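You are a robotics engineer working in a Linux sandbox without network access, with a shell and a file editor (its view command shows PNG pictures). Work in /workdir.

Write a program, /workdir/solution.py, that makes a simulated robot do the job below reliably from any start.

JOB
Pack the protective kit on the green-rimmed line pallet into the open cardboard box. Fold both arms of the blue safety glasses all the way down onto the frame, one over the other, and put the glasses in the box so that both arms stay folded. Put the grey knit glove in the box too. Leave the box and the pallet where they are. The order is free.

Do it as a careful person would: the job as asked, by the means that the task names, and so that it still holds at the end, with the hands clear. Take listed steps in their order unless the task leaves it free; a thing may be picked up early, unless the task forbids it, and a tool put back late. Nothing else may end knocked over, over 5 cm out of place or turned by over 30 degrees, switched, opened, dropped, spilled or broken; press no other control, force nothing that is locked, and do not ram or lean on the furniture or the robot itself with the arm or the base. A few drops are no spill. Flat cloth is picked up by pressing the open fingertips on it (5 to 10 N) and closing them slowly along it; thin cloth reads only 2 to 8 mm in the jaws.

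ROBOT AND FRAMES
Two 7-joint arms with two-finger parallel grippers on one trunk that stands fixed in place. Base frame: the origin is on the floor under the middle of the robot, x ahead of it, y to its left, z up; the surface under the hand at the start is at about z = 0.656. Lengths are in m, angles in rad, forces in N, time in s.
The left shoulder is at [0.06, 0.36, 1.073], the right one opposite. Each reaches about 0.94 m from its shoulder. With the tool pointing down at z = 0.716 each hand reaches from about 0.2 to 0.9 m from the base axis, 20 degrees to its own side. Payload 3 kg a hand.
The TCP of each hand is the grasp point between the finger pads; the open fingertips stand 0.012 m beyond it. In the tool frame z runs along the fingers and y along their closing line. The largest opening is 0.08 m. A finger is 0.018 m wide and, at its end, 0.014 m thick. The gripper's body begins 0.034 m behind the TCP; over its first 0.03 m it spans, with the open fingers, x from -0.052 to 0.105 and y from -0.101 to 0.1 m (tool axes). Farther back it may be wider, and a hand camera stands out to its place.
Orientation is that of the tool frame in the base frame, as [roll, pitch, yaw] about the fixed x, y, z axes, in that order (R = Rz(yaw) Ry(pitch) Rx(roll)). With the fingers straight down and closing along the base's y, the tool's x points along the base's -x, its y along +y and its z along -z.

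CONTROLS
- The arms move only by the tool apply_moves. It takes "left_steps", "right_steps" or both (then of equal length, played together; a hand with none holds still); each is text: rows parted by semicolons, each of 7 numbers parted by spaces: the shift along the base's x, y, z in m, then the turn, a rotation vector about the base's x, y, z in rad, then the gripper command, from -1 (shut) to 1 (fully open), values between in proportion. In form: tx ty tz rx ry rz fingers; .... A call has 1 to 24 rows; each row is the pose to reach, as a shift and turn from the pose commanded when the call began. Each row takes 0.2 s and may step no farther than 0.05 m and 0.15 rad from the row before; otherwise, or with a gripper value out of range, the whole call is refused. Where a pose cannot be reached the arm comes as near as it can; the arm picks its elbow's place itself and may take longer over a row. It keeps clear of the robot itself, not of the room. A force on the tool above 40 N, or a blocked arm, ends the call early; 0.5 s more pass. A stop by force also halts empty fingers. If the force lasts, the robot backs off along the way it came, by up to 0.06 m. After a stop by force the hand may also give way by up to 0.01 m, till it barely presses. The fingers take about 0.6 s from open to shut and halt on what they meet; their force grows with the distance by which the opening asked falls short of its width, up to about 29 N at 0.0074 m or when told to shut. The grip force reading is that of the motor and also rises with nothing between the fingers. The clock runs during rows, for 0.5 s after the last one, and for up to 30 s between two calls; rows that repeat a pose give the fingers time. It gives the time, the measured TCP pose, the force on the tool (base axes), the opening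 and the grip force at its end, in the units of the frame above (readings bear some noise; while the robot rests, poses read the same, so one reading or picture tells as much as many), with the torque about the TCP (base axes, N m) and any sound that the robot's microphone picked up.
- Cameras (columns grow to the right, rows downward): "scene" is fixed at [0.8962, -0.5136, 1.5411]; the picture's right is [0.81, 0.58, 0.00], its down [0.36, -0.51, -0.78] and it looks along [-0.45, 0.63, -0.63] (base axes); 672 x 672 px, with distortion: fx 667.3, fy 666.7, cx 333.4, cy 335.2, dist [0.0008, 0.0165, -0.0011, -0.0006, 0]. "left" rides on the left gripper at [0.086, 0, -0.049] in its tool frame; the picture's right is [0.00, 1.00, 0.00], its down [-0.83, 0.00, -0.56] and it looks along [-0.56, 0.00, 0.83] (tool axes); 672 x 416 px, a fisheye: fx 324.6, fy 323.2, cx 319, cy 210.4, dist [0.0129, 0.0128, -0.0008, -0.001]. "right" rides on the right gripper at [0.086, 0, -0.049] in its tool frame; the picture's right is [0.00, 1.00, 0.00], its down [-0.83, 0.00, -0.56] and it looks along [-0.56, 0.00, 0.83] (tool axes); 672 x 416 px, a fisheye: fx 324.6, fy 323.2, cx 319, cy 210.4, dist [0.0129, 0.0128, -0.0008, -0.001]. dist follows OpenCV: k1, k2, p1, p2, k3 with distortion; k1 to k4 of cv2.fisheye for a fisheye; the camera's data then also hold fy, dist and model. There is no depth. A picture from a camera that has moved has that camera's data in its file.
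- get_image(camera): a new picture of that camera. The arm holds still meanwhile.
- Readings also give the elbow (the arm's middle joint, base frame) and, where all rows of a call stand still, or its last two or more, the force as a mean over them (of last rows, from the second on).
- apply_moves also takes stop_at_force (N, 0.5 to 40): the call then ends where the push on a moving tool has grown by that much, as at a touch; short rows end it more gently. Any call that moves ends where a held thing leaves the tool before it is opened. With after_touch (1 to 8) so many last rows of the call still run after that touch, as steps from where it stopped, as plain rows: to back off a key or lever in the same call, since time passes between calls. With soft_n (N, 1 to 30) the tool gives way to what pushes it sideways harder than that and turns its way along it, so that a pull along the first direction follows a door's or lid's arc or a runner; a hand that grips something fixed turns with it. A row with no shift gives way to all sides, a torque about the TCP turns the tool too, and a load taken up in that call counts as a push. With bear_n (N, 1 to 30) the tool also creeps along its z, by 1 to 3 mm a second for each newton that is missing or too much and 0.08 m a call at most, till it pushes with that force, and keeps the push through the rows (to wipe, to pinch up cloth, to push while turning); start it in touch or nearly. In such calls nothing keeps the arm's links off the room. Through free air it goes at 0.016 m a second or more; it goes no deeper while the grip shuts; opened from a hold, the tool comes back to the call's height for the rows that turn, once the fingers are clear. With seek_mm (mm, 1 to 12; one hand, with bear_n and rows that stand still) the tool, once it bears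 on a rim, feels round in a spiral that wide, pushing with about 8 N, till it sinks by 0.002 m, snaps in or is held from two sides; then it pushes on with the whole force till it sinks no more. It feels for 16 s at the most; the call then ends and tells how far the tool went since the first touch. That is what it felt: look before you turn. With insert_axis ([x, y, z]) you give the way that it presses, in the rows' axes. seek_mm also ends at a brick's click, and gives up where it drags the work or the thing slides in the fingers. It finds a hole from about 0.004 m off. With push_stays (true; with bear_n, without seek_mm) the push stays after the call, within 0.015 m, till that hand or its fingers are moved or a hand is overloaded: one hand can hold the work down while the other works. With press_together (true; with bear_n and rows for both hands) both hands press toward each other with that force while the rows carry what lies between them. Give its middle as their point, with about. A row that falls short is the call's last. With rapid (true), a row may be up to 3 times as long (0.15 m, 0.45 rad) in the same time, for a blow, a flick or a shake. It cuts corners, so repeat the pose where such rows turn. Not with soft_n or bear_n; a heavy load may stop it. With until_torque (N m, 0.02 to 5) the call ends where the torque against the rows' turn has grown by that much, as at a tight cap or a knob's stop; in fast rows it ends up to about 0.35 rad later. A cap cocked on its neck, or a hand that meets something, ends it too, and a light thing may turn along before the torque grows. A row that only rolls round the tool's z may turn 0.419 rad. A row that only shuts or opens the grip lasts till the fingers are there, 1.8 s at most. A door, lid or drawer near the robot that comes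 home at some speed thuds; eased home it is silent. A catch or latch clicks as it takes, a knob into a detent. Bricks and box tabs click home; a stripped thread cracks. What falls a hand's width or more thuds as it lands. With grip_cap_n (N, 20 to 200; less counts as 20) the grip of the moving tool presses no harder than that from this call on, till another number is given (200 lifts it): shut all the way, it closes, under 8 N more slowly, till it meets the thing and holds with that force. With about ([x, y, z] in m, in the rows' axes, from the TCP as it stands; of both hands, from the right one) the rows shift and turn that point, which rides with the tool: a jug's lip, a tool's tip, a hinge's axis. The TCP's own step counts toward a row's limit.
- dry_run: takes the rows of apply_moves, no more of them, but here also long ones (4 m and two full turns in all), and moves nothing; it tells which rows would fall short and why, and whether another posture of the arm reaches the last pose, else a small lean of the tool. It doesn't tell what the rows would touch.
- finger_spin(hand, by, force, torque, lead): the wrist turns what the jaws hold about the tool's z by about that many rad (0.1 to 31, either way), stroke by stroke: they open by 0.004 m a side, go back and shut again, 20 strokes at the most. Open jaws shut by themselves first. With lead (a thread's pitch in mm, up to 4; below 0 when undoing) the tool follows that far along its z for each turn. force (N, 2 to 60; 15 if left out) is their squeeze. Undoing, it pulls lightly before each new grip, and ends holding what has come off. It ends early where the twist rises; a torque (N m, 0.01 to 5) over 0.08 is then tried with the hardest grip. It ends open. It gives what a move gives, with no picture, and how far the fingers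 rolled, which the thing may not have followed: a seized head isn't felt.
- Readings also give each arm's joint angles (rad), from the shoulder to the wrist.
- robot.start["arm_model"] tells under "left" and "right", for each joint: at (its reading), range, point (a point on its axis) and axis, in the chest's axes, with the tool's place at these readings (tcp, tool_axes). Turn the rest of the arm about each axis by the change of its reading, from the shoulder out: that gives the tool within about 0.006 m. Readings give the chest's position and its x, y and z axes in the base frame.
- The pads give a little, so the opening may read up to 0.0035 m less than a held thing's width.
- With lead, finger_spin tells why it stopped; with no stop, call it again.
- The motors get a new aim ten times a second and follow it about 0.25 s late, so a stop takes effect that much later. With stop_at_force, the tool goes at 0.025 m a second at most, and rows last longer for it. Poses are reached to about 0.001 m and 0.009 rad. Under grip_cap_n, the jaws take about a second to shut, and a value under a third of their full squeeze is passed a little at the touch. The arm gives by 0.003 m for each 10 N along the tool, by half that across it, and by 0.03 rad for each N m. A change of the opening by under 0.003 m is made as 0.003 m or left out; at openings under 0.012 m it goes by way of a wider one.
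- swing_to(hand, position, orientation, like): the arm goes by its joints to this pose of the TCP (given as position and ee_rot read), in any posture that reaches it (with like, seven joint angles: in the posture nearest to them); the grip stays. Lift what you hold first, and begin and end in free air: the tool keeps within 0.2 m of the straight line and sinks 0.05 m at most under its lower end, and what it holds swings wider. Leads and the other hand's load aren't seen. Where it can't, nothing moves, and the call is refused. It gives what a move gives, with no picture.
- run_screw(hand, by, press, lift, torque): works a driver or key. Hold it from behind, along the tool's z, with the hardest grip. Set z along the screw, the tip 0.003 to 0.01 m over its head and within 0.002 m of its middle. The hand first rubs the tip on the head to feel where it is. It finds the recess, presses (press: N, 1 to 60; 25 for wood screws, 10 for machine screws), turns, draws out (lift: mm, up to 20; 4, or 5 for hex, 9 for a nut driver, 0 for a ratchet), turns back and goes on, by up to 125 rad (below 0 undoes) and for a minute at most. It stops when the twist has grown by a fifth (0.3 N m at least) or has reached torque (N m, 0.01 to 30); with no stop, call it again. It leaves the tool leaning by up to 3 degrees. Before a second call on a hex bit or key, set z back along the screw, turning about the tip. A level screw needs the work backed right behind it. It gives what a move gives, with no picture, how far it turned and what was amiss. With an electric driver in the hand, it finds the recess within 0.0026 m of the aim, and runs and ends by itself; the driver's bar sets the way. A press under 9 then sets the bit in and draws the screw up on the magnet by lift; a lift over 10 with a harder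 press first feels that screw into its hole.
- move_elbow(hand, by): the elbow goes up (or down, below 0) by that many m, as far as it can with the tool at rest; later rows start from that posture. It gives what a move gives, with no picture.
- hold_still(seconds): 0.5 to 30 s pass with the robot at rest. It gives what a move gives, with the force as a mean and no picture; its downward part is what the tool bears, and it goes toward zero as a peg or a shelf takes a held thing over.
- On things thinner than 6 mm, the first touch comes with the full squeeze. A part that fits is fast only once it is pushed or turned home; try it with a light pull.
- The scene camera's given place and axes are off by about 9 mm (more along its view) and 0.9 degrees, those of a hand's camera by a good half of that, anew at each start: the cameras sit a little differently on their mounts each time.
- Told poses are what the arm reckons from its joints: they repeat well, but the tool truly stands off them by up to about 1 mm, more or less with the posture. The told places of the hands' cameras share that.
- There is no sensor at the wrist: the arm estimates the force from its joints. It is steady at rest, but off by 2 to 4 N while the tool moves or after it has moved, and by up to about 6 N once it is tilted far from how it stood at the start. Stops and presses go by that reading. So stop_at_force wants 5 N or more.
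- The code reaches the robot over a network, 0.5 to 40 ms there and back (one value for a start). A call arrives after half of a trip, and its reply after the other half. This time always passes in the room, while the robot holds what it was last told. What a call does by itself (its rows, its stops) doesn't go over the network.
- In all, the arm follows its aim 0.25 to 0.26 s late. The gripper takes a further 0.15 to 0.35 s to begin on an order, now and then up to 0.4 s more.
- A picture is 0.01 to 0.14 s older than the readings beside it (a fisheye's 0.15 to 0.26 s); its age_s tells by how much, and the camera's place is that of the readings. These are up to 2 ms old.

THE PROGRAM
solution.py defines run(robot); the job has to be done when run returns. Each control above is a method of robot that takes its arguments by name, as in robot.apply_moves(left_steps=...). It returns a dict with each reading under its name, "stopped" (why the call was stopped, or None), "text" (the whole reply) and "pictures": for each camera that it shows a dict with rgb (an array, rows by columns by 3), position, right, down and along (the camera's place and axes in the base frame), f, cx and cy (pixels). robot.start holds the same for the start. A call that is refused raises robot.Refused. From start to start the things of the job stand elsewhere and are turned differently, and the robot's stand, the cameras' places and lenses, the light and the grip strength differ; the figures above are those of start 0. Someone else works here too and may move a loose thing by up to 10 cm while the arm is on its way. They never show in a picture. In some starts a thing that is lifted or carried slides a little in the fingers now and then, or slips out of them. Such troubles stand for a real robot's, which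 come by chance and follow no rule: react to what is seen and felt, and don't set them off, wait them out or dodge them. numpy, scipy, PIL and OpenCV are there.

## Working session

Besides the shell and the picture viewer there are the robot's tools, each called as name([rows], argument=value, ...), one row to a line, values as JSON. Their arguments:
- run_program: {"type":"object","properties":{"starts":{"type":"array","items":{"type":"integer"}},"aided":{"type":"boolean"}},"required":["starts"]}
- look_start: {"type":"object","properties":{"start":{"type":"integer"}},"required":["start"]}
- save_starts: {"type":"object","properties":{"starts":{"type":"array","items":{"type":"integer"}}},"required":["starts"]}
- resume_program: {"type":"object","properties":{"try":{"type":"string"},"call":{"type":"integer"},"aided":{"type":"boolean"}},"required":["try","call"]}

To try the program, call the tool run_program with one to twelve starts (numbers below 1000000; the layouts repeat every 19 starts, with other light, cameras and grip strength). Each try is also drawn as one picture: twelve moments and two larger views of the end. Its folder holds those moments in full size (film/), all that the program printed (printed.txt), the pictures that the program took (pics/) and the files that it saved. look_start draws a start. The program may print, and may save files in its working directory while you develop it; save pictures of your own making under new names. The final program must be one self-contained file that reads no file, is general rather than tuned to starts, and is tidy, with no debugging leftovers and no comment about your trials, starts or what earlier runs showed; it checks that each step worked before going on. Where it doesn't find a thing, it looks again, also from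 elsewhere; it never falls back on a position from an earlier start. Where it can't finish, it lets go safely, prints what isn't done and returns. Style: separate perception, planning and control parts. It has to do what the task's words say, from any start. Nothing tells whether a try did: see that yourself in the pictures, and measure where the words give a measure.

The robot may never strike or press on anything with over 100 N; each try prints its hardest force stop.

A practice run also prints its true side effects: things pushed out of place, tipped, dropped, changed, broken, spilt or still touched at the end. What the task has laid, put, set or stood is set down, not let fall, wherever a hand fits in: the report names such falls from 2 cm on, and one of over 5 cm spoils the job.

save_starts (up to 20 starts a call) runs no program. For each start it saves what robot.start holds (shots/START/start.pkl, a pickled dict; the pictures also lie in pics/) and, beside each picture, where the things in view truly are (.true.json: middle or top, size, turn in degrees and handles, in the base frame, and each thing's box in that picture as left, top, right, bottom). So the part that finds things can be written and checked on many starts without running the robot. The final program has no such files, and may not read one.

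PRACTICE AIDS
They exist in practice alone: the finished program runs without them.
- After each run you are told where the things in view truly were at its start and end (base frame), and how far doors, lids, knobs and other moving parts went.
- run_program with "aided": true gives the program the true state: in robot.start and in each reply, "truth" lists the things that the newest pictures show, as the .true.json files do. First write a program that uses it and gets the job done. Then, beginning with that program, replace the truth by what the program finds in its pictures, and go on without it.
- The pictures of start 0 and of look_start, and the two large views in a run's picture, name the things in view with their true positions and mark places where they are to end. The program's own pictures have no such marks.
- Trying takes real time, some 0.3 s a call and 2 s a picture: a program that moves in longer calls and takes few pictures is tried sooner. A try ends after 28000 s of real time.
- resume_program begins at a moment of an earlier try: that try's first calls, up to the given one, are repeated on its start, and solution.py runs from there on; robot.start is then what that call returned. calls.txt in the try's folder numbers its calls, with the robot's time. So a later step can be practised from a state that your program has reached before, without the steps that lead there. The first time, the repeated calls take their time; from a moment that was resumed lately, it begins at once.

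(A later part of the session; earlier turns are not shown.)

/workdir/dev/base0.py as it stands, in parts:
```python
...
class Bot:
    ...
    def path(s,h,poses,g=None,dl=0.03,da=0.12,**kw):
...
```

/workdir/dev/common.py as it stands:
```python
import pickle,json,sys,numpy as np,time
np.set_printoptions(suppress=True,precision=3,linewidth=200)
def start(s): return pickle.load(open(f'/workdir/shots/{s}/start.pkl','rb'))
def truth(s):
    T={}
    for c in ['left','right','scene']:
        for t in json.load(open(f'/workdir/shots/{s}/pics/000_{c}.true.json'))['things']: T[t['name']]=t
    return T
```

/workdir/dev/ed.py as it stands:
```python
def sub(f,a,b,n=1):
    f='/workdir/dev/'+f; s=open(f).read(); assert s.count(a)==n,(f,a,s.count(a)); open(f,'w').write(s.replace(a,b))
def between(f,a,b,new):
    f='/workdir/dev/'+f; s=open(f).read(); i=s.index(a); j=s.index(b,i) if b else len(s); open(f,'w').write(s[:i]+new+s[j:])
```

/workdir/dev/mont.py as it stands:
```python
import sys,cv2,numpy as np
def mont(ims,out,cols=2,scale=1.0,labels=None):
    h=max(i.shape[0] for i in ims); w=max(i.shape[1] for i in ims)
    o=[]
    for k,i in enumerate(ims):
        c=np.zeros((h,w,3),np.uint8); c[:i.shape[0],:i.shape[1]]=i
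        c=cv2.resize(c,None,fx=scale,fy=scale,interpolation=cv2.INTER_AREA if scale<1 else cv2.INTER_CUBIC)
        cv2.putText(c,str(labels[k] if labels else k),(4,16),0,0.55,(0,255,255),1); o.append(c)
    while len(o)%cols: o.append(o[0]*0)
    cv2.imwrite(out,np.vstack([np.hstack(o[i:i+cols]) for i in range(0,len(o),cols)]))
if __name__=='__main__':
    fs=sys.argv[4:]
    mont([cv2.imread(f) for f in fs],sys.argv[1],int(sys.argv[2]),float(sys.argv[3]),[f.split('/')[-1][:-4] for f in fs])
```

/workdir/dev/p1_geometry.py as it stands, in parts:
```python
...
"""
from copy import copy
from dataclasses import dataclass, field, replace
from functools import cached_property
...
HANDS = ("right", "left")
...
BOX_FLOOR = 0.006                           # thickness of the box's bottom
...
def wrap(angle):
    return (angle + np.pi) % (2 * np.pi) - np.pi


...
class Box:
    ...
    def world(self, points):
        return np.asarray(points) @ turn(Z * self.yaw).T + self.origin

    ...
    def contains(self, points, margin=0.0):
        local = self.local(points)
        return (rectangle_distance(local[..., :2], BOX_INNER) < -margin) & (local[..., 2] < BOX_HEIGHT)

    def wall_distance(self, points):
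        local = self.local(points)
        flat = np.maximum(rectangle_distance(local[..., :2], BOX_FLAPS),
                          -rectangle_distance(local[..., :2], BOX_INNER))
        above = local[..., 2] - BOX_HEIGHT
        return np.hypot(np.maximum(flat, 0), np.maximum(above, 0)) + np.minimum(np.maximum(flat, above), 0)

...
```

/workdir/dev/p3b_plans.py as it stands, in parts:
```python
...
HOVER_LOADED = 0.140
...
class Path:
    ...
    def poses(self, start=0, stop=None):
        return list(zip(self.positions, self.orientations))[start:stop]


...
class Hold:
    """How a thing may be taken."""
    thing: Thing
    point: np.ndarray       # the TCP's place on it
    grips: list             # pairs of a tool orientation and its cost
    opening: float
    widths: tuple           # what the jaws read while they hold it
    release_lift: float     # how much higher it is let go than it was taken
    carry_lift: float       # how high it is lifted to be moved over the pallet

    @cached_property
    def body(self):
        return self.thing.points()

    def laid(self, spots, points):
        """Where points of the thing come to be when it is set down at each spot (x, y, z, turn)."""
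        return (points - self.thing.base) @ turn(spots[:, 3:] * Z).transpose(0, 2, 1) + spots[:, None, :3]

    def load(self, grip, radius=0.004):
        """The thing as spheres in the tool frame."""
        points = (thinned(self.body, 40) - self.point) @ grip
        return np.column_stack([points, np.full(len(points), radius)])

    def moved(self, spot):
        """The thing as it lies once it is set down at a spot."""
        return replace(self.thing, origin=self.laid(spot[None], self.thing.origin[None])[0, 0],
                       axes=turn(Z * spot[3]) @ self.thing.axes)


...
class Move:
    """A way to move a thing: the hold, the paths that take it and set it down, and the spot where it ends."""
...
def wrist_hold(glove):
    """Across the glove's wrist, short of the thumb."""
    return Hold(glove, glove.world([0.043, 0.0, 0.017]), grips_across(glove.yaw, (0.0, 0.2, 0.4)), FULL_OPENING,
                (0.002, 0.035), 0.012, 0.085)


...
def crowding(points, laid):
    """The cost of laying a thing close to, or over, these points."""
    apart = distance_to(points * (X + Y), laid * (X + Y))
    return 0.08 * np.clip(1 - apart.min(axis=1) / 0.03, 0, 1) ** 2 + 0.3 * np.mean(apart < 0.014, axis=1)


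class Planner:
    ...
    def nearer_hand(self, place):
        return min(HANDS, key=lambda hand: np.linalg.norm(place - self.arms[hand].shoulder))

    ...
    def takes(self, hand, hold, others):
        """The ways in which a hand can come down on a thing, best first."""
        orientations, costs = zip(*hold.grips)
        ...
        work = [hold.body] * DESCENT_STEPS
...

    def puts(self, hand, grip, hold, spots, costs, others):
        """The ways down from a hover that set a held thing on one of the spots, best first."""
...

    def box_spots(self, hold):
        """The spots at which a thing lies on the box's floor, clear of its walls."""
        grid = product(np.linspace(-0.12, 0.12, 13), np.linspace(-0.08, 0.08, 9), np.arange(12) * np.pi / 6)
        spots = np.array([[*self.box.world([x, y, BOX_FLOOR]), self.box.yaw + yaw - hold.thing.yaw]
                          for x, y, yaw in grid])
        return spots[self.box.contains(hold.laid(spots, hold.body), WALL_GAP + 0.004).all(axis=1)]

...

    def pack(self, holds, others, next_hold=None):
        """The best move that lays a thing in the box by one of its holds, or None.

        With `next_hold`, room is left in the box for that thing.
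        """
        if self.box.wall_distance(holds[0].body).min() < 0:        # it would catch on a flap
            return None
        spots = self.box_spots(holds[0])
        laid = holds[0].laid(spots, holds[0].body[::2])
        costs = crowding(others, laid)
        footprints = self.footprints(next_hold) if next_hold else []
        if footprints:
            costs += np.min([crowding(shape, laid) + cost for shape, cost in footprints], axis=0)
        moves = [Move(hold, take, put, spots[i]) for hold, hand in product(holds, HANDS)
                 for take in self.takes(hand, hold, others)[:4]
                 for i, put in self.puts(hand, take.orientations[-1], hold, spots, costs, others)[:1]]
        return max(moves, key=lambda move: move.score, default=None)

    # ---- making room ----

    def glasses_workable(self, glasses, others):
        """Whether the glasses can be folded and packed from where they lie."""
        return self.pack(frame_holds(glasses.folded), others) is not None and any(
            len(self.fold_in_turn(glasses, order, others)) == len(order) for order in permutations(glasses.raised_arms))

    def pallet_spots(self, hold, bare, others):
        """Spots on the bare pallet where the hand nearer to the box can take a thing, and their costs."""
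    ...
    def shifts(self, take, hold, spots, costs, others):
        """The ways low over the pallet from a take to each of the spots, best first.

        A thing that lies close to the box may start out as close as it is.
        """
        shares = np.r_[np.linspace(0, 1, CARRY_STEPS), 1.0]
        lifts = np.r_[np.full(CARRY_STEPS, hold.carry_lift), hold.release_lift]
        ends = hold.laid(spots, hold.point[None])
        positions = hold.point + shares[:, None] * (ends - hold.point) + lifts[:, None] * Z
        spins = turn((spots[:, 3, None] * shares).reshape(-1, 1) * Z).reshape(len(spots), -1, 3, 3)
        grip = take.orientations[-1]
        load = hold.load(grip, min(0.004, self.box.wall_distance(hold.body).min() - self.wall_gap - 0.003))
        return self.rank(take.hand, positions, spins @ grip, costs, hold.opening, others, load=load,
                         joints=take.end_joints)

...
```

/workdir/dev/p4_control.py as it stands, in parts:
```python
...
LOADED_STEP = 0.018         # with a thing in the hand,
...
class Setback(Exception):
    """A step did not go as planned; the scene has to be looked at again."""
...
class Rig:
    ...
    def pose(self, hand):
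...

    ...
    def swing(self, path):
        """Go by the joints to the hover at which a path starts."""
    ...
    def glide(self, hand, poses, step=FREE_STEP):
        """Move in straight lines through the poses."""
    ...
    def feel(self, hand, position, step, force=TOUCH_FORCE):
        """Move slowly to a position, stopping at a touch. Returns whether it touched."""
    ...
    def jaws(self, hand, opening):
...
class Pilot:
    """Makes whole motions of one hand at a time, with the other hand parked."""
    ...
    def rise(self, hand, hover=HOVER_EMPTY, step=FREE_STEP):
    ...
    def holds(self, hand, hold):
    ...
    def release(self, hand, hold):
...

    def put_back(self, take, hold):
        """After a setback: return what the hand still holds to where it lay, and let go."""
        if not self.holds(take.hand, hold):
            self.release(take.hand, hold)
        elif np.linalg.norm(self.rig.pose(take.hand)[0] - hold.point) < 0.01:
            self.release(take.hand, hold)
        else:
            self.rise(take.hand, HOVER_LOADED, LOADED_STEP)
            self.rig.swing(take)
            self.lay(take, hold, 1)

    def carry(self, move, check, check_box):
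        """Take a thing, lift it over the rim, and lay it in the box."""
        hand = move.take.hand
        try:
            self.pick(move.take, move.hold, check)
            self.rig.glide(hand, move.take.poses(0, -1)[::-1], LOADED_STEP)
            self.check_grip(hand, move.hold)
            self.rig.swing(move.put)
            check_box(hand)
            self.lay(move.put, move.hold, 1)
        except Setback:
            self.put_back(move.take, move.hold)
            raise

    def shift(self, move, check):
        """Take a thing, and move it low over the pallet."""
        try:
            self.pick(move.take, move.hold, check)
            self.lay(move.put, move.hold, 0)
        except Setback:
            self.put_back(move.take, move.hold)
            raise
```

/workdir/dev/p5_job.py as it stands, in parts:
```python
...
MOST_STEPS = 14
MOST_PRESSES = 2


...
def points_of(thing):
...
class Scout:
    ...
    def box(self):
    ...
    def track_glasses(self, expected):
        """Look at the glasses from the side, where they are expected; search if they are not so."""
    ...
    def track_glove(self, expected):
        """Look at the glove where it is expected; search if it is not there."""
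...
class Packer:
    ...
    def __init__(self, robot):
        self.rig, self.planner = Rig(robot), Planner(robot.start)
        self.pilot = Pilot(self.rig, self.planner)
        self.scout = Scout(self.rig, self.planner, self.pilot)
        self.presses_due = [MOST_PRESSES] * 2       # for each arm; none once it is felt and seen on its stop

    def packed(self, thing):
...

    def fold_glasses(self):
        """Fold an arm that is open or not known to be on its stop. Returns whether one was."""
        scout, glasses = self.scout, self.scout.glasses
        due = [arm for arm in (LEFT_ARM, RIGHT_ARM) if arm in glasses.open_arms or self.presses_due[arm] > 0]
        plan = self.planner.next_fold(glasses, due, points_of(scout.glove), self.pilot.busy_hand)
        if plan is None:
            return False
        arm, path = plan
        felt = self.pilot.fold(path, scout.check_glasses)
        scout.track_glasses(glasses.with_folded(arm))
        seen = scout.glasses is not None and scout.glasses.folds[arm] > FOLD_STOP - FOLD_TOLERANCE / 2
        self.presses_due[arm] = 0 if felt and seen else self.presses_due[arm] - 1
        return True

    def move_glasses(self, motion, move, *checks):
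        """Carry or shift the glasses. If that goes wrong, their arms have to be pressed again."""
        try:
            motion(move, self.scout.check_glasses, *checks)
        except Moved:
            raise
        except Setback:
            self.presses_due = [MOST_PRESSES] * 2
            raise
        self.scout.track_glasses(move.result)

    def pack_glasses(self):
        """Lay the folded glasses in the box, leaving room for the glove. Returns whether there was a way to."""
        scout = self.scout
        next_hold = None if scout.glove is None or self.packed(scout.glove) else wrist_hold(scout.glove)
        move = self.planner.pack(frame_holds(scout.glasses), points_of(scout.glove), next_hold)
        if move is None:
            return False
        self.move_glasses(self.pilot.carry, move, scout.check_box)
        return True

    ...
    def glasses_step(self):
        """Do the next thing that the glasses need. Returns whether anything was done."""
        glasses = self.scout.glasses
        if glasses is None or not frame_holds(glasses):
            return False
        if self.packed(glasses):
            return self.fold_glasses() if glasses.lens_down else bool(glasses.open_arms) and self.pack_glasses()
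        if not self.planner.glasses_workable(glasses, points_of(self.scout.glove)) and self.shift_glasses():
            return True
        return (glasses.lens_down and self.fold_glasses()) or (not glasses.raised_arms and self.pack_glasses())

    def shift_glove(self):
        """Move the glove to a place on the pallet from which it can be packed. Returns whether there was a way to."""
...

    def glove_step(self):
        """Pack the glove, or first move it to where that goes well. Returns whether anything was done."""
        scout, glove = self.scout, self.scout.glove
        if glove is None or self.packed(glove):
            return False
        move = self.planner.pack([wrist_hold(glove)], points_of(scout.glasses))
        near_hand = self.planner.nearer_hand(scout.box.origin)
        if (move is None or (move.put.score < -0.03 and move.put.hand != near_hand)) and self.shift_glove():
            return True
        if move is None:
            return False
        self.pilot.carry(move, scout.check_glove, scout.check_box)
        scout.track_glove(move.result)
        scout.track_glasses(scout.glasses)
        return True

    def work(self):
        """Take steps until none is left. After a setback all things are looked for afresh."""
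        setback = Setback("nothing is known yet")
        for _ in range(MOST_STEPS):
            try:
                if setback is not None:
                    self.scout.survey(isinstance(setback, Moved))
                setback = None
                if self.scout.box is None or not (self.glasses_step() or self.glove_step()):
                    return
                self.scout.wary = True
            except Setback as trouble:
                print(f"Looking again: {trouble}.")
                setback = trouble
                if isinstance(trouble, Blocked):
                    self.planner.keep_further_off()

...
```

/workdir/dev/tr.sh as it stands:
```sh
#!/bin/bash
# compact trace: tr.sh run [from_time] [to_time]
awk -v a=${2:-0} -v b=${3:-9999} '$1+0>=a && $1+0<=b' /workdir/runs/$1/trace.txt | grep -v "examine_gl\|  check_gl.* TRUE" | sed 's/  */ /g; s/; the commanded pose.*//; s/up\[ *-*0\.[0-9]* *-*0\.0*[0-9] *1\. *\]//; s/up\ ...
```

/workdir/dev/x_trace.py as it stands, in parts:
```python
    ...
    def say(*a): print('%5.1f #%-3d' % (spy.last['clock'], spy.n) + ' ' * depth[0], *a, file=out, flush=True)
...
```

```bash
cd /workdir && ls runs/020_start39 && cat runs/020_start39/printed.txt && dev/tr.sh 020_start39
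```

```text
calls.txt
film
film.png
log.pkl
pics
printed.txt
solution.py
start.pkl
trace.txt
Looking again: tipped on purpose.
Looking again: the left hand stopped in row 19 (left hand): the held thing left the tool.
The glasses are folded and packed, and so is the glove.
 0.0 #0 spot_box True B[0.646 0.189 0.72 ] y94.7 TRUE [0.647, 0.195, 0.726] y-85.0
 15.5 #13 find_glasses G[ 0.514 -0.233 0.72 ] y60 up[-0.01 0. 1. ] f[-0.1 0.3] TRUE [0.513, -0.232, 0.74] y59.0 tilt0 f[0.0, 0.0] pic3
 32.5 #26 find_glasses G[ 0.514 -0.231 0.72 ] y60  f[-0.7 0.4] TRUE [0.513, -0.232, 0.74] y59.0 tilt0 f[0.0, 0.0] pic6
 41.0 #30 measure_box True B[0.648 0.195 0.72 ] y95.9 TRUE [0.647, 0.195, 0.726] y-85.0
 49.6 #35 track_glove V[ 0.61 -0.101 0.72 ] y-38 t1 mid[ 0.68 -0.149 0.72 ] TRUE [0.688, -0.153, 0.733] pic8
 49.6 #35 >fold r[[ 0.499 -0.234 1.035] s17]
 63.8 #43 feel False left0.0007 F[-0.7, -1.0, 1.5] w0.0000 clr228
 71.8 #45 feel True left0.0080 F[0.4, -1.4, 0.4] w0.0000 clr120
 81.8 #51 track_glasses off3mm/-2d G[ 0.513 -0.233 0.72 ] y58  f[88.6 -0.5] TRUE [0.513, -0.233, 0.74] y57.0 tilt0 f[88.0, 0.0] pic11
 81.8 #51 >fold r[[ 0.498 -0.215 1.035] s20]
 94.2 #59 feel False left0.0003 F[-1.4, -0.4, 0.7] w0.0000 clr45
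102.5 #61 feel True left0.0089 F[-1.1, -0.9, 0.8] w0.0000 clr131
112.4 #67 track_glasses off2mm/0d G[ 0.514 -0.232 0.72 ] y58  f[87.5 87. ] TRUE [0.513, -0.233, 0.74] y58.0 tilt0 f[88.0, 88.0] pic14
112.4 #67 >carry l[[ 0.486 -0.276 0.741] s20]l[[0.693 0.26 0.748] s4] at[-0.052 0. 0.021] turn127
131.0 #76 feel False left0.0006 F[-0.9, -0.8, 1.6] w0.0699 clr139
133.6 #78 check_grip w0.0378 z0.740
139.2 #81 TIP
139.2 #81 >put_back l[[ 0.486 -0.276 0.741] s20]
144.3 #84 !carry Moved('tipped on purpose')
149.9 #88 measure_box True B[0.646 0.195 0.72 ] y95.7 TRUE [0.647, 0.195, 0.726] y-85.0
170.4 #105 find_glasses G[ 0.489 -0.218 0.746] y70 up[ 0. -1. 0.01] f[88.7 88.2] TRUE [0.47, -0.211, 0.744] y69.0 tilt86 f[87.9, 88.0] pic21
170.4 #105 track_glasses off39mm/11d G[ 0.489 -0.218 0.746] y70 up[ 0. -1. 0.01] f[88.7 88.2] TRUE [0.47, -0.211, 0.744] y69.0 tilt86 f[87.9, 88.0] pic21
178.3 #109 track_glove off1mm/-0d V[ 0.611 -0.101 0.72 ] y-38 t1 mid[ 0.681 -0.149 0.72 ] TRUE [0.688, -0.153, 0.733] pic22
178.3 #109 >carry l[[ 0.457 -0.23 0.739] s6]l[[0.701 0.261 0.746] s4] at[-0.022 0.007 0.025] turn116
194.0 #118 feel False left0.0010 F[0.4, -2.5, 1.4] w0.0800 clr97
196.3 #120 check_grip w0.0471 z0.739
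201.7 #121 check_grip w0.0471 z1.100
209.6 #125 STOP stopped in row 19 (left hand): the held thing left the tool
209.6 #125 >put_back l[[ 0.457 -0.23 0.739] s6]
215.1 #128 !carry Setback('the left hand stopped in row 19 (left hand): the held thing left the tool')
218.6 #132 measure_box True B[0.647 0.196 0.72 ] y95.6 TRUE [0.647, 0.195, 0.726] y-85.0
245.6 #155 find_glasses G[0.699 0.276 0.751] y-172 up[ 0. -1. 0.01] f[88. 89.9] TRUE [0.701, 0.256, 0.75] y-173.0 tilt86 f[87.7, 88.0] pic32
245.6 #155 track_glasses off537mm/118d G[0.699 0.276 0.751] y-172 up[ 0. -1. 0.01] f[88. 89.9] TRUE [0.701, 0.256, 0.75] y-173.0 tilt86 f[87.7, 88.0] pic32
253.1 #160 track_glove off1mm/-0d V[ 0.61 -0.101 0.72 ] y-38 t1 mid[ 0.68 -0.149 0.72 ] TRUE [0.688, -0.153, 0.733] pic33
261.1 #168 bare_top TRUE [0.688, -0.153, 0.733] pic35
261.1 #168 >shift r[[ 0.644 -0.128 0.737] s14]r[[ 0.608 -0.179 0.749] s68] at[0.043 0. 0.017] turn30
274.4 #176 feel False left0.0012 F[-0.4, 0.3, 1.1] w0.0800 clr38
279.2 #179 check_grip w0.0078 z0.736
283.3 #180 check_grip w0.0078 z0.770
286.0 #181 feel False left0.0010 F[0.0, 0.6, 1.2] w0.0078 clr59
295.6 #188 track_glove off3mm/1d V[ 0.564 -0.175 0.72 ] y-7 t1 mid[ 0.649 -0.181 0.72 ] TRUE [0.656, -0.179, 0.733] pic38
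302.2 #193 measure_box True B[0.647 0.196 0.72 ] y95.6 TRUE [0.647, 0.195, 0.726] y-85.0
302.2 #193 >carry l[[ 0.606 -0.181 0.737] s20]l[[0.714 0.147 0.755] s9] at[ 0.043 -0. 0.017] turn-168
316.2 #201 feel False left0.0004 F[-0.7, -0.2, 0.4] w0.0793 clr45
321.8 #206 check_grip w0.0090 z0.737
327.8 #208 check_grip w0.0088 z1.100
338.5 #212 check_grip w0.0088 z0.775
341.2 #213 feel False left0.0011 F[-0.1, -0.7, 2.1] w0.0088 clr18
353.0 #220 track_glove off3mm/0d V[0.76 0.151 0.726] y-174 t1 mid[0.676 0.138 0.726] TRUE [0.667, 0.136, 0.739] pic43
356.6 #224 track_glasses off2mm/-1d G[0.7 0.277 0.752] y-173 up[-0. -1. 0.] f[88. 88.3] TRUE [0.701, 0.256, 0.75] y-173.0 tilt86 f[87.7, 88.0] pic44
358.9 #225 END cpu 25
```

```bash
cd /workdir && cat dev/lib.py dev/ed.py dev/t_plan.py; ls dev runs | tr '\n' ' '
```

```text
from common import *
from mont import mont
import glob
_src=''.join(open(f).read() for f in sorted(glob.glob('/workdir/dev/p[1-5]*.py'),key=lambda f:f.split('/')[-1].replace('p1_','p1a')))
open('/workdir/tmp/_all.py','w').write(_src)
exec(compile(_src,'/workdir/tmp/_all.py','exec'))
def load(run):
    d=glob.glob(f'/workdir/runs/{run}')[0]; L=pickle.load(open(d+'/log.pkl','rb'))
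    S=pickle.load(open(d+'/start.pkl','rb')); C={n:Camera(p) for n,p in S['pictures'].items()}
    V=[]
    for tag,c,p,T,r in L:
        v=View(C[c],p,r.get(c+'_gripper_width',.08)); v.tag,v.name,v.T,v.r=tag,c,{t['name']:t for t in T or []},r; V.append(v)
        k=r.get('known')
        if k: v.camera=copy(v.camera); v.camera.mount=k['mount']; v.G,v.gl,v.B=[k[n] and c(**k[n]) for n,c in(('glasses',Glasses),('glove',Glove),('box',Box))]
    return S,C,V
def true_glasses(T):
    g=T['safety glasses']; return Glasses(np.array([*g['centre'][:2],g['centre'][2]-.02]),turn(Z*np.radians(g['yaw'])),np.radians([T.get(n,{'now':0})['now'] for n in('glasses left arm','glasses right arm')]))
def true_box(T):
    c=T['open carton']; return Box(np.array([*c['top'][:2],0.72]),np.radians(c['yaw']))
def draw(v,G=None,B=None,gl=None,pts=None,scale=1):
    im=cv2.resize(np.clip(v.rgb,0,255).astype(np.uint8)[...,::-1],None,fx=scale,fy=scale,interpolation=cv2.INTER_CUBIC)
    def dots(P,col):
        for x,y in v.project(P): cv2.circle(im,(int(round((x+.5)*scale-.5)),int(round((y+.5)*scale-.5))),1 if scale>1 else 0,col,-1)
    if G is not None:
        for r in G.rods(): dots(resample(r,.004),(0,255,255))
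        dots(G.world(LENS_EDGES),(0,255,0))
    if B is not None:
        for half,h in((BOX_RIM,BOX_HEIGHT),(BOX_FLAPS,BOX_FLAP_HEIGHT),(BOX_INNER,BOX_FLOOR)):
            c=B.corners(half,h); dots(resample(np.vstack([c,c[:1]]),.005),(0,0,255))
    if gl is not None: dots(gl.world(gl.outline()),(255,0,255))
    if pts is not None: dots(pts,(255,255,0))
    return im
def sub(f,a,b,n=1):
    f='/workdir/dev/'+f; s=open(f).read(); assert s.count(a)==n,(f,a,s.count(a)); open(f,'w').write(s.replace(a,b))
def between(f,a,b,new):
    f='/workdir/dev/'+f; s=open(f).read(); i=s.index(a); j=s.index(b,i) if b else len(s); open(f,'w').write(s[:i]+new+s[j:])
from lib import *
def sc(p): return '  --' if p is None else '%s%3.0f'%(p.hand[0],p.score*1000)
ims=[]
def px(p): return np.rint(np.column_stack([(0.55-p[:,1])*320,(1.05-p[:,0])*320])).astype(np.int32)
def dG(im,G,col): cv2.polylines(im,[px(G.world(BROW))],False,col,2); cv2.polylines(im,[px(G.world(LENS_EDGES[:12]))],False,col,1); cv2.circle(im,tuple(px(G.world(HINGES))[0]),3,(0,0,255),-1)
def dg(im,gl,col): cv2.polylines(im,[px(gl.world(gl.outline()))],True,col,1)
class Bare:
    def room_at(s,p): return np.minimum(-rectangle_distance(p[...,:2]-[.6,0.06],np.array([.31,.39])),np.linalg.norm(p[...,:2]-[.375,-.19],axis=-1)-.03)
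for s in (map(int,sys.argv[1:]) if sys.argv[1:] else range(19)):
    d=start(s); T=truth(s); P=Planner(d); P.wall_gap=float(__import__("os").environ.get("GAP",WALL_GAP)); P.box=B=true_box(T); G=true_glasses(T)
    gl=Glove(np.r_[np.array(T['knit glove']['centre'][:2])+[-.0755,.0555],.72],turn(Z*np.radians(-38.5)))
    im=np.full((290,310,3),60,np.uint8); cv2.polylines(im,[px(B.corners(BOX_FLAPS,0)),px(B.corners(BOX_INNER,0))],True,(80,160,220),1); dG(im,G,(255,100,50)); dg(im,gl,(200,200,200))
    t0=time.time(); line=f'{s:2d}'; oth=gl.points()
    def ms(m): return 'FAIL' if m is None else sc(m.take)+sc(m.put)
    if not P.glasses_workable(G,oth):
        H=[arm_hold(G,a) for a in(0,1)]+frame_holds(G)
        m=P.make_room(H,H[-2],Bare(),oth,lambda g:P.glasses_workable(g,oth)); line+=' SHIFT '+ms(m)
        if m: G=m.result; dG(im,G,(0,255,255))
    line+=' fold '+' / '.join(''.join(sc(p) for p in P.fold_in_turn(G,o,oth)) for o in((0,1),(1,0))); F=replace(G,folds=np.full(2,FOLD_STOP)); t1=time.time()
    H=frame_holds(F); m=P.pack(H,oth,wrist_hold(gl)); line+=' | glasses '+ms(m)+('L' if m and m.hold is H[0] else 'R'); t2=time.time()
    if m: F=m.result; dG(im,F,(0,255,0))
    oth=F.points(); r=P.pack([wrist_hold(gl)],oth); line+=' | glove '+ms(r)
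    if r is None or (r.put.score<-.03 and r.put.hand=='right'):
        m=P.make_room([wrist_hold(gl),finger_hold(gl)],wrist_hold(gl),Bare(),oth,lambda g:P.pack([wrist_hold(g)],oth) is not None)
        line+=' SHIFT '+('f' if m and m.hold.carry_lift<.03 else 'w')+ms(m)
        if m: gl=m.result; dg(im,gl,(0,255,255)); r=P.pack([wrist_hold(gl)],oth); line+=' then '+ms(r)
    if r: dg(im,r.result,(0,255,0))
    print(line,'t %.1f %.1f %.1f'%(t1-t0,t2-t1,time.time()-t2)); ims.append(im)
mont(ims,'/workdir/tmp/lay.png',5)
dev: base0.py build.sh common.py ed.py feas.py fit0.py fit1.py fit2.py fit3.py iktest.py kin0.py lib.py mont.py ov0.py p1_geometry.py p1b_things.py p2a_view.py p2b_find.py p3a_arm.py p3b_plans.py p4_control.py p5_job.py t_cal.py t_col.py t_fit.py t_lay.py t_mask.py t_plan.py t_start.py t_x.py t_y.py tr.sh x_drop.py x_exp.py x_log.py x_tip.py x_trace.py  runs: 002_start0 003_start0 004_start0 005_start0 006_start1 007_start11 007_start3 007_start5 008_start14 008_start18 008_start7 009_start1 009_start9 010_start2 010_start3 010_start5 010_start9 011_start2 012_start10 012_start11 012_start21 012_start24 012_start28 012_start6 013_start0 013_start12 013_start13 013_start15 013_start18 013_start4 013_start7 013_start8 014_start14 014_start16 014_start17 014_start23 014_start29 014_start30 014_start31 014_start43 015_start19 015_start20 015_start26 015_start27 015_start32 015_start33 015_start35 015_start37 016_start27 017_start37 018_start27 019_start37 020_start39 020_start46 020_start51 020_start52 
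```

```bash
cd /workdir && for f in runs/01[0-9]*/trace.txt runs/020*/trace.txt; do grep -H -B2 "left the tool\|does not hold" $f | grep -v "put_back\|!carry\|!shift" | cut -c1-150 | sed 's/runs\///; s/\/trace.txt//; s/  */ /g'; done | head -90
```

```text
012_start11-222.2 #136 check_grip w0.0143 z0.737
012_start11-227.6 #137 check_grip w0.0070 z1.100
012_start11:229.3 #138 STOP stopped (right hand): the held thing left the tool; the commanded pose is now the measured one 
012_start21-116.2 #76 check_grip w0.0378 z0.741
012_start21-121.5 #77 check_grip w0.0375 z1.100
012_start21:131.7 #81 STOP stopped in row 18 (right hand): the held thing left the tool; the commanded pose is now the measured one 
012_start6-266.4 #154 feel False left0.0004 F[1.3, -0.4, -0.2] w0.0795 clr98
012_start6-269.2 #155 check_grip w0.0171 z0.738
012_start6:270.9 #156 STOP stopped in row 7 (left hand): the held thing left the tool; the commanded pose is now the measured one 
014_start16-126.3 #76 feel False left0.0004 F[-1.4, -0.3, 0.3] w0.0699 clr97
014_start16-128.9 #78 check_grip w0.0374 z0.742
014_start16:130.9 #79 STOP stopped in row 8 (left hand): the held thing left the tool; the commanded pose is now the measured one 
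--
014_start16-327.0 #187 feel False left0.0005 F[-0.5, 0.0, 0.3] w0.0799 clr94
014_start16-331.0 #189 check_grip w0.0144 z0.739
014_start16:332.5 #190 STOP stopped in row 6 (left hand): the held thing left the tool; the commanded pose is now the measured one 
014_start29-204.8 #129 feel False left0.0008 F[-1.5, 0.6, -0.6] w0.0795 clr31
014_start29-207.6 #131 check_grip w0.0177 z0.737
014_start29:210.9 #132 STOP stopped in row 14 (right hand): the held thing left the tool; the commanded pose is now the measured one 
014_start31-162.3 #103 feel False left0.0004 F[-0.1, 1.8, -0.2] w0.0700 clr32
014_start31-164.3 #105 check_grip w0.0378 z0.741
014_start31:165.7 #106 STOP stopped in row 5 (left hand): the held thing left the tool; the commanded pose is now the measured one 
020_start39-196.3 #120 check_grip w0.0471 z0.739
020_start39-201.7 #121 check_grip w0.0471 z1.100
020_start39:209.6 #125 STOP stopped in row 19 (left hand): the held thing left the tool; the commanded pose is now the measured one 
020_start46-273.3 #158 feel False left0.0002 F[1.0, 0.3, 1.4] w0.0795 clr80
020_start46-277.8 #160 check_grip w0.0157 z0.738
020_start46:280.0 #161 STOP stopped in row 10 (right hand): the held thing left the tool; the commanded pose is now the measured one 
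020_start46:289.2 #164 !check_grip Setback('the right hand does not hold its thing')
020_start52-141.0 #80 STOP stopped in row 17 (right hand): the arm was blocked; the commanded pose is now the measured one 
020_start52:142.6 #81 STOP stopped in row 6 (right hand): the held thing left the tool; the commanded pose is now the measured one 
```

```bash
cd /workdir/dev && cp -r /workdir/dev /workdir/tmp/dev_ctx4 && python - <<'E'
from ed import *
sub('p1_geometry.py','from copy import copy\n','from contextlib import suppress\nfrom copy import copy\n')
between('p4_control.py','    def put_back(self','    def carry(self','''    def put_back(self, take, hold):
        """After a setback: take what the hand still holds back as far as that goes, set it down, and let go."""
        hand = take.hand
        self.rig.jaws(hand, self.rig.openings[hand])            # lets jaws that have lost their thing close
        if self.holds(hand, hold) and np.linalg.norm(self.rig.pose(hand)[0] - hold.point) > 0.01:
            with suppress(Setback):
                self.rise(hand, HOVER_LOADED, LOADED_STEP)
                self.rig.swing(take)
                self.rig.glide(hand, take.poses(1, -1), LOADED_STEP)
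            if self.holds(hand, hold):
                self.rig.feel(hand, np.r_[self.rig.pose(hand)[0][:2], hold.point[2] + hold.release_lift], 0.003)
        self.release(hand, hold)

''')
sub('p4_control.py','"""Take a thing, and move it low over the pallet."""','"""Take a thing, and move it low over what it lies on."""')
sub('p3b_plans.py','''        spots = np.array([[*self.box.world([x, y, BOX_FLOOR]), self.box.yaw + yaw - hold.thing.yaw]
''','''        spots = np.array([[*self.box.world([x, y, BOX_FLOOR]), wrap(self.box.yaw + yaw - hold.thing.yaw)]
''')
between('p3b_plans.py','    def pack(self','    # ---- making room','''    def pack(self, holds, others, next_hold=None):
        """The best move that lays a thing in the box by one of its holds, or None.

        A thing that is in the box already is only shifted. With `next_hold`, room is left for that thing.
        """
        inside = self.box.contains(holds[0].point)
        if not inside and self.box.wall_distance(holds[0].body).min() < 0:      # it would catch on a flap
            return None
        spots = self.box_spots(holds[0])
        laid = holds[0].laid(spots, holds[0].body[::2])
        costs = crowding(others, laid) + inside * 0.005 * np.abs(spots[:, 3])
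        footprints = self.footprints(next_hold) if next_hold else []
        if footprints:
            costs += np.min([crowding(shape, laid) + cost for shape, cost in footprints], axis=0)
        ways = self.shifts if inside else self.puts_after
        moves = [Move(hold, take, put, spots[i]) for hold, hand in product(holds, HANDS)
                 for take in self.takes(hand, hold, others)[:4]
                 for i, put in ways(take, hold, spots, costs, others)[:1]]
        return max(moves, key=lambda move: move.score, default=None)

''')
sub('p3b_plans.py','''    def box_spots(self, hold):''','''    def puts_after(self, take, hold, spots, costs, others):
        return self.puts(take.hand, take.orientations[-1], hold, spots, costs, others)

    def box_spots(self, hold):''')
sub('p3b_plans.py','"""The ways low over the pallet from a take to each of the spots, best first.','"""The low ways from a take to each of the spots, best first.')
sub('p3b_plans.py','# how high it is lifted to be moved over the pallet','# how high it is lifted to be shifted')
sub('p5_job.py','MOST_PRESSES = 2\n','MOST_TRIES = 2\n')
sub('p5_job.py','''        self.presses_due = [MOST_PRESSES] * 2       # for each arm; none once it is felt and seen on its stop
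''','''        self.presses_due = [MOST_TRIES] * 2         # for each arm; none once it is felt and seen on its stop
        self.layings_due = {Glasses: 0, Glove: 0}   # for a thing that has got into the box without being set down
''')
sub('p5_job.py','''    def fold_glasses(self):''','''    def stow(self, move, check):
        """Lay a thing in the box: from the pallet, or anew if it has fallen in."""
        kind = type(move.hold.thing)
        if self.planner.box.contains(move.hold.point):
            self.layings_due[kind] -= 1
            self.pilot.shift(move, check)
        else:
            self.layings_due[kind] = MOST_TRIES
            self.pilot.carry(move, check, self.scout.check_box)
        self.layings_due[kind] = 0

    def fold_glasses(self):''')
sub('p5_job.py','''    def move_glasses(self, motion, move, *checks):
        """Carry or shift the glasses. If that goes wrong, their arms have to be pressed again."""
        try:
            motion(move, self.scout.check_glasses, *checks)''','''    def move_glasses(self, motion, move):
        """Stow or shift the glasses. If that goes wrong, their arms have to be pressed again."""
        try:
            motion(move, self.scout.check_glasses)''')
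sub('p5_job.py','self.presses_due = [MOST_PRESSES] * 2','self.presses_due = [MOST_TRIES] * 2')
sub('p5_job.py','self.move_glasses(self.pilot.carry, move, scout.check_box)','self.move_glasses(self.stow, move)')
sub('p5_job.py','''            return self.fold_glasses() if glasses.lens_down else bool(glasses.open_arms) and self.pack_glasses()
''','''            amiss = self.layings_due[Glasses] > 0 or glasses.open_arms != glasses.raised_arms
            return (glasses.lens_down and self.fold_glasses()) or (amiss and self.pack_glasses())
''')
between('p5_job.py','    def glove_step(self):','    def work(self):','''    def glove_step(self):
        """Pack the glove, or first move it to where that goes well. Returns whether anything was done."""
        scout, glove = self.scout, self.scout.glove
        if glove is None or (self.packed(glove) and self.layings_due[Glove] <= 0):
            return False
        move = self.planner.pack([wrist_hold(glove)], points_of(scout.glasses))
        near_hand = self.planner.nearer_hand(scout.box.origin)
        awkward = move is None or (move.put.score < -0.03 and move.put.hand != near_hand)
        if awkward and not self.packed(glove) and self.shift_glove():
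            return True
        if move is None:
            return False
        self.stow(move, scout.check_glove)
        scout.track_glove(move.result)
        scout.track_glasses(scout.glasses)
        return True

''')
E
cat > x_inbox.py <<'E'


# ---------------- dev only: let go over the box floor on purpose, to practise the recovery ----------------
_lay = Pilot.lay
_fell = set()
def lay(self, path, hold, start):
    kind = type(hold.thing)
    if start == 1 and kind not in _fell:
        _fell.add(kind)
        rng = np.random.default_rng(int(abs(self.rig.robot.start['right_position'][0]) * 1e4) + len(_fell))
        n = int(rng.integers(2, 6))
        self.rig.glide(path.hand, path.poses(1, n), LOADED_STEP)
        self.rig.jaws(path.hand, hold.opening)
        self.rig.robot.say('LET GO at z %.3f' % self.rig.pose(path.hand)[0][2])
        raise Setback('let go on purpose')
    _lay(self, path, hold, start)
Pilot.lay = lay
E
./build.sh x_log.py x_inbox.py x_trace.py; cat x_trace.py | head -5
```

```text
1962 ../solution.py
_run = run
def run(robot):
    import traceback, builtins
    spy = Spy(robot); out = open('trace.txt', 'w'); depth = [0]
    def say(*a): print('%5.1f #%-3d' % (spy.last['clock'], spy.n) + ' ' * depth[0], *a, file=out, flush=True)
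```

run_program(starts=[57,59,63,66], aided=true)

```text
start 57: the program ran to its end; ended at 376 s after 234 calls; force stops 0; side effects: glasses was dropped, not set down; safety glasses was let fall 18 cm into its place; picture: runs/021_start57/film.png
truly, at the start (base frame, m): glasses left arm middle [0.454, -0.209, 0.82], turned to 0.0 degrees (shut 0.0, open 88.0); glasses right arm middle [0.487, -0.069, 0.82], turned to 0.0 degrees (shut 0.0, open 88.0); safety glasses middle [0.485, -0.143, 0.74], turned 73.0 degrees; open carton top [0.538, 0.222, 0.726], turned 91.0 degrees; knit glove middle [0.688, -0.103, 0.733]; open cardboard box middle [0.541, 0.224, 0.84], turned 91.0 degrees
truly, at the end (base frame, m): glasses left arm middle [0.538, 0.139, 0.769], turned to 88.0 degrees (shut 0.0, open 88.0); glasses right arm middle [0.521, 0.118, 0.769], turned to 88.0 degrees (shut 0.0, open 88.0); safety glasses middle [0.521, 0.141, 0.746], turned -146.0 degrees; open carton top [0.538, 0.222, 0.726], turned 91.0 degrees; knit glove middle [0.545, 0.287, 0.739]; open cardboard box middle [0.541, 0.224, 0.84], turned 91.0 degrees
truly, parts that move: glasses left arm turns from 0 (shut) to 88 (open) degrees: 0 at the start, 0 to 88 on the way, 88 at the end; glasses right arm turns from 0 (shut) to 88 (open) degrees: 0 at the start, 0 to 88 on the way, 88 at the end; first pallet turntable turns from 0 (shut) to 360 (open) degrees: 0 at the start, 0 to 0 on the way, -0 at the end; conveyor roller turns from 0 (shut) to 360 (open) degrees: 0 at the start, 0 to 0 on the way, 0 at the end; conveyor roller turns from 0 (shut) to 360 (open) degrees: 0 at the start, 0 to 0.1 on the way, 0.1 at the end; conveyor roller turns from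 0 (shut) to 360 (open) degrees: 0 at the start, 0 to 0 on the way, 0 at the end; conveyor roller turns from 0 (shut) to 360 (open) degrees: 0 at the start, 0 to 0.1 on the way, 0.1 at the end; conveyor roller turns from 0 (shut) to 360 (open) degrees: 0 at the start, 0 to 0 on the way, 0 at the end
Looking again: let go on purpose.
Looking again: let go on purpose.
The glasses are folded and packed, and so is the glove.

start 59: the program ran to its end; ended at 395 s after 245 calls; force stops 0; side effects: glasses was dropped, not set down; safety glasses was let fall 11 cm into its place; picture: runs/021_start59/film.png
truly, at the start (base frame, m): glasses left arm middle [0.556, -0.048, 0.82], turned to 0.0 degrees (shut 0.0, open 88.0); glasses right arm middle [0.428, -0.115, 0.82], turned to 0.0 degrees (shut 0.0, open 88.0); safety glasses middle [0.486, -0.068, 0.74], turned -156.0 degrees; open carton top [0.511, 0.193, 0.726], turned 8.0 degrees; knit glove middle [0.738, -0.153, 0.733]; open cardboard box middle [0.513, 0.191, 0.84], turned 8.0 degrees
truly, at the end (base frame, m): glasses left arm middle [0.423, 0.116, 0.769], turned to 88.0 degrees (shut 0.0, open 88.0); glasses right arm middle [0.438, 0.138, 0.769], turned to 88.0 degrees (shut 0.0, open 88.0); safety glasses middle [0.44, 0.115, 0.746], turned 38.0 degrees; open carton top [0.511, 0.193, 0.726], turned 8.0 degrees; knit glove middle [0.553, 0.211, 0.739]; open cardboard box middle [0.513, 0.191, 0.84], turned 8.0 degrees
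truly, parts that move: glasses left arm turns from 0 (shut) to 88 (open) degrees: 0 at the start, 0 to 88 on the way, 88 at the end; glasses right arm turns from 0 (shut) to 88 (open) degrees: 0 at the start, 0 to 88 on the way, 88 at the end; first pallet turntable turns from 0 (shut) to 360 (open) degrees: 0 at the start, 0 to 0 on the way, 0 at the end; conveyor roller turns from 0 (shut) to 360 (open) degrees: 0 at the start, 0 to 0.3 on the way, 0 at the end; conveyor roller turns from 0 (shut) to 360 (open) degrees: 0 at the start, 0 to 0.4 on the way, 0.2 at the end; conveyor roller turns from 0 (shut) to 360 (open) degrees: 0 at the start, 0 to 0.4 on the way, 0.2 at the end; conveyor roller turns from 0 (shut) to 360 (open) degrees: 0 at the start, 0 to 0.3 on the way, 0.2 at the end; conveyor roller turns from 0 (shut) to 360 (open) degrees: 0 at the start, 0 to 0 on the way, 0 at the end
Looking again: let go on purpose.
Looking again: let go on purpose.
The glasses are folded and packed, and so is the glove.

start 63: the program ran to its end; ended at 486 s after 290 calls; force stops 0; side effects: glasses was dropped, not set down; safety glasses was let fall 9 cm into its place; picture: runs/021_start63/film.png
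truly, at the start (base frame, m): glasses left arm middle [0.63, -0.212, 0.82], turned to 0.0 degrees (shut 0.0, open 88.0); glasses right arm middle [0.489, -0.183, 0.82], turned to 0.0 degrees (shut 0.0, open 88.0); safety glasses middle [0.563, -0.183, 0.74], turned 166.0 degrees; open carton top [0.761, 0.136, 0.726], turned -179.0 degrees; knit glove middle [0.738, -0.153, 0.733]; open cardboard box middle [0.759, 0.139, 0.84], turned -179.0 degrees
truly, at the end (base frame, m): glasses left arm middle [0.664, 0.114, 0.769], turned to 88.0 degrees (shut 0.0, open 88.0); glasses right arm middle [0.682, 0.133, 0.769], turned to 88.0 degrees (shut 0.0, open 88.0); safety glasses middle [0.68, 0.11, 0.746], turned 30.0 degrees; open carton top [0.761, 0.136, 0.726], turned -179.0 degrees; knit glove middle [0.821, 0.107, 0.739]; open cardboard box middle [0.759, 0.139, 0.84], turned -179.0 degrees
truly, parts that move: glasses left arm turns from 0 (shut) to 88 (open) degrees: 0 at the start, 0 to 88 on the way, 88 at the end; glasses right arm turns from 0 (shut) to 88 (open) degrees: 0 at the start, 0 to 88 on the way, 88 at the end; first pallet turntable turns from 0 (shut) to 360 (open) degrees: 0 at the start, 0 to 0 on the way, 0 at the end; conveyor roller turns from 0 (shut) to 360 (open) degrees: 0 at the start, 0 to 0 on the way, 0 at the end; conveyor roller turns from 0 (shut) to 360 (open) degrees: 0 at the start, 0 to 0 on the way, 0 at the end; conveyor roller turns from 0 (shut) to 360 (open) degrees: 0 at the start, 0 to 0 on the way, 0 at the end; conveyor roller turns from 0 (shut) to 360 (open) degrees: 0 at the start, 0 to 0 on the way, 0 at the end; conveyor roller turns from 0 (shut) to 360 (open) degrees: 0 at the start, 0 to 0 on the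 way, 0 at the end
Looking again: let go on purpose.
Looking again: let go on purpose.
The glasses are folded and packed, and so is the glove.

start 66: the program ran to its end; ended at 375 s after 235 calls; force stops 0; side effects: glasses was dropped, not set down; safety glasses was let fall 26 cm into its place; picture: runs/021_start66/film.png
truly, at the start (base frame, m): glasses left arm middle [0.571, -0.2, 0.82], turned to 0.0 degrees (shut 0.0, open 88.0); glasses right arm middle [0.451, -0.28, 0.82], turned to 0.0 degrees (shut 0.0, open 88.0); safety glasses middle [0.503, -0.227, 0.74], turned -150.0 degrees; open carton top [0.448, 0.129, 0.726], turned 3.0 degrees; knit glove middle [0.688, -0.153, 0.733]; open cardboard box middle [0.45, 0.126, 0.84], turned 3.0 degrees
truly, at the end (base frame, m): glasses left arm middle [0.533, 0.148, 0.769], turned to 88.0 degrees (shut 0.0, open 88.0); glasses right arm middle [0.536, 0.174, 0.769], turned to 88.0 degrees (shut 0.0, open 88.0); safety glasses middle [0.549, 0.155, 0.746], turned 66.0 degrees; open carton top [0.448, 0.129, 0.726], turned 3.0 degrees; knit glove middle [0.427, 0.158, 0.739]; open cardboard box middle [0.45, 0.126, 0.84], turned 3.0 degrees
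truly, parts that move: glasses left arm turns from 0 (shut) to 88 (open) degrees: 0 at the start, 0 to 88 on the way, 88 at the end; glasses right arm turns from 0 (shut) to 88 (open) degrees: 0 at the start, 0 to 88 on the way, 88 at the end; conveyor roller turns from 0 (shut) to 360 (open) degrees: 0 at the start, 0 to 0.1 on the way, 0.1 at the end; conveyor roller turns from 0 (shut) to 360 (open) degrees: 0 at the start, 0 to 0.1 on the way, 0 at the end; first pallet turntable turns from 0 (shut) to 360 (open) degrees: 0 at the start, 0 to 0 on the way, -0 at the end; conveyor roller turns from 0 (shut) to 360 (open) degrees: 0 at the start, 0 to 0.1 on the way, 0.1 at the end; conveyor roller turns from 0 (shut) to 360 (open) degrees: 0 at the start, 0 to 0 on the way, 0 at the end; conveyor roller turns from 0 (shut) to 360 (open) degrees: 0 at the start, 0 to 0 on the way, 0 at the end
Looking again: let go on purpose.
Looking again: let go on purpose.
The glasses are folded and packed, and so is the glove.
```

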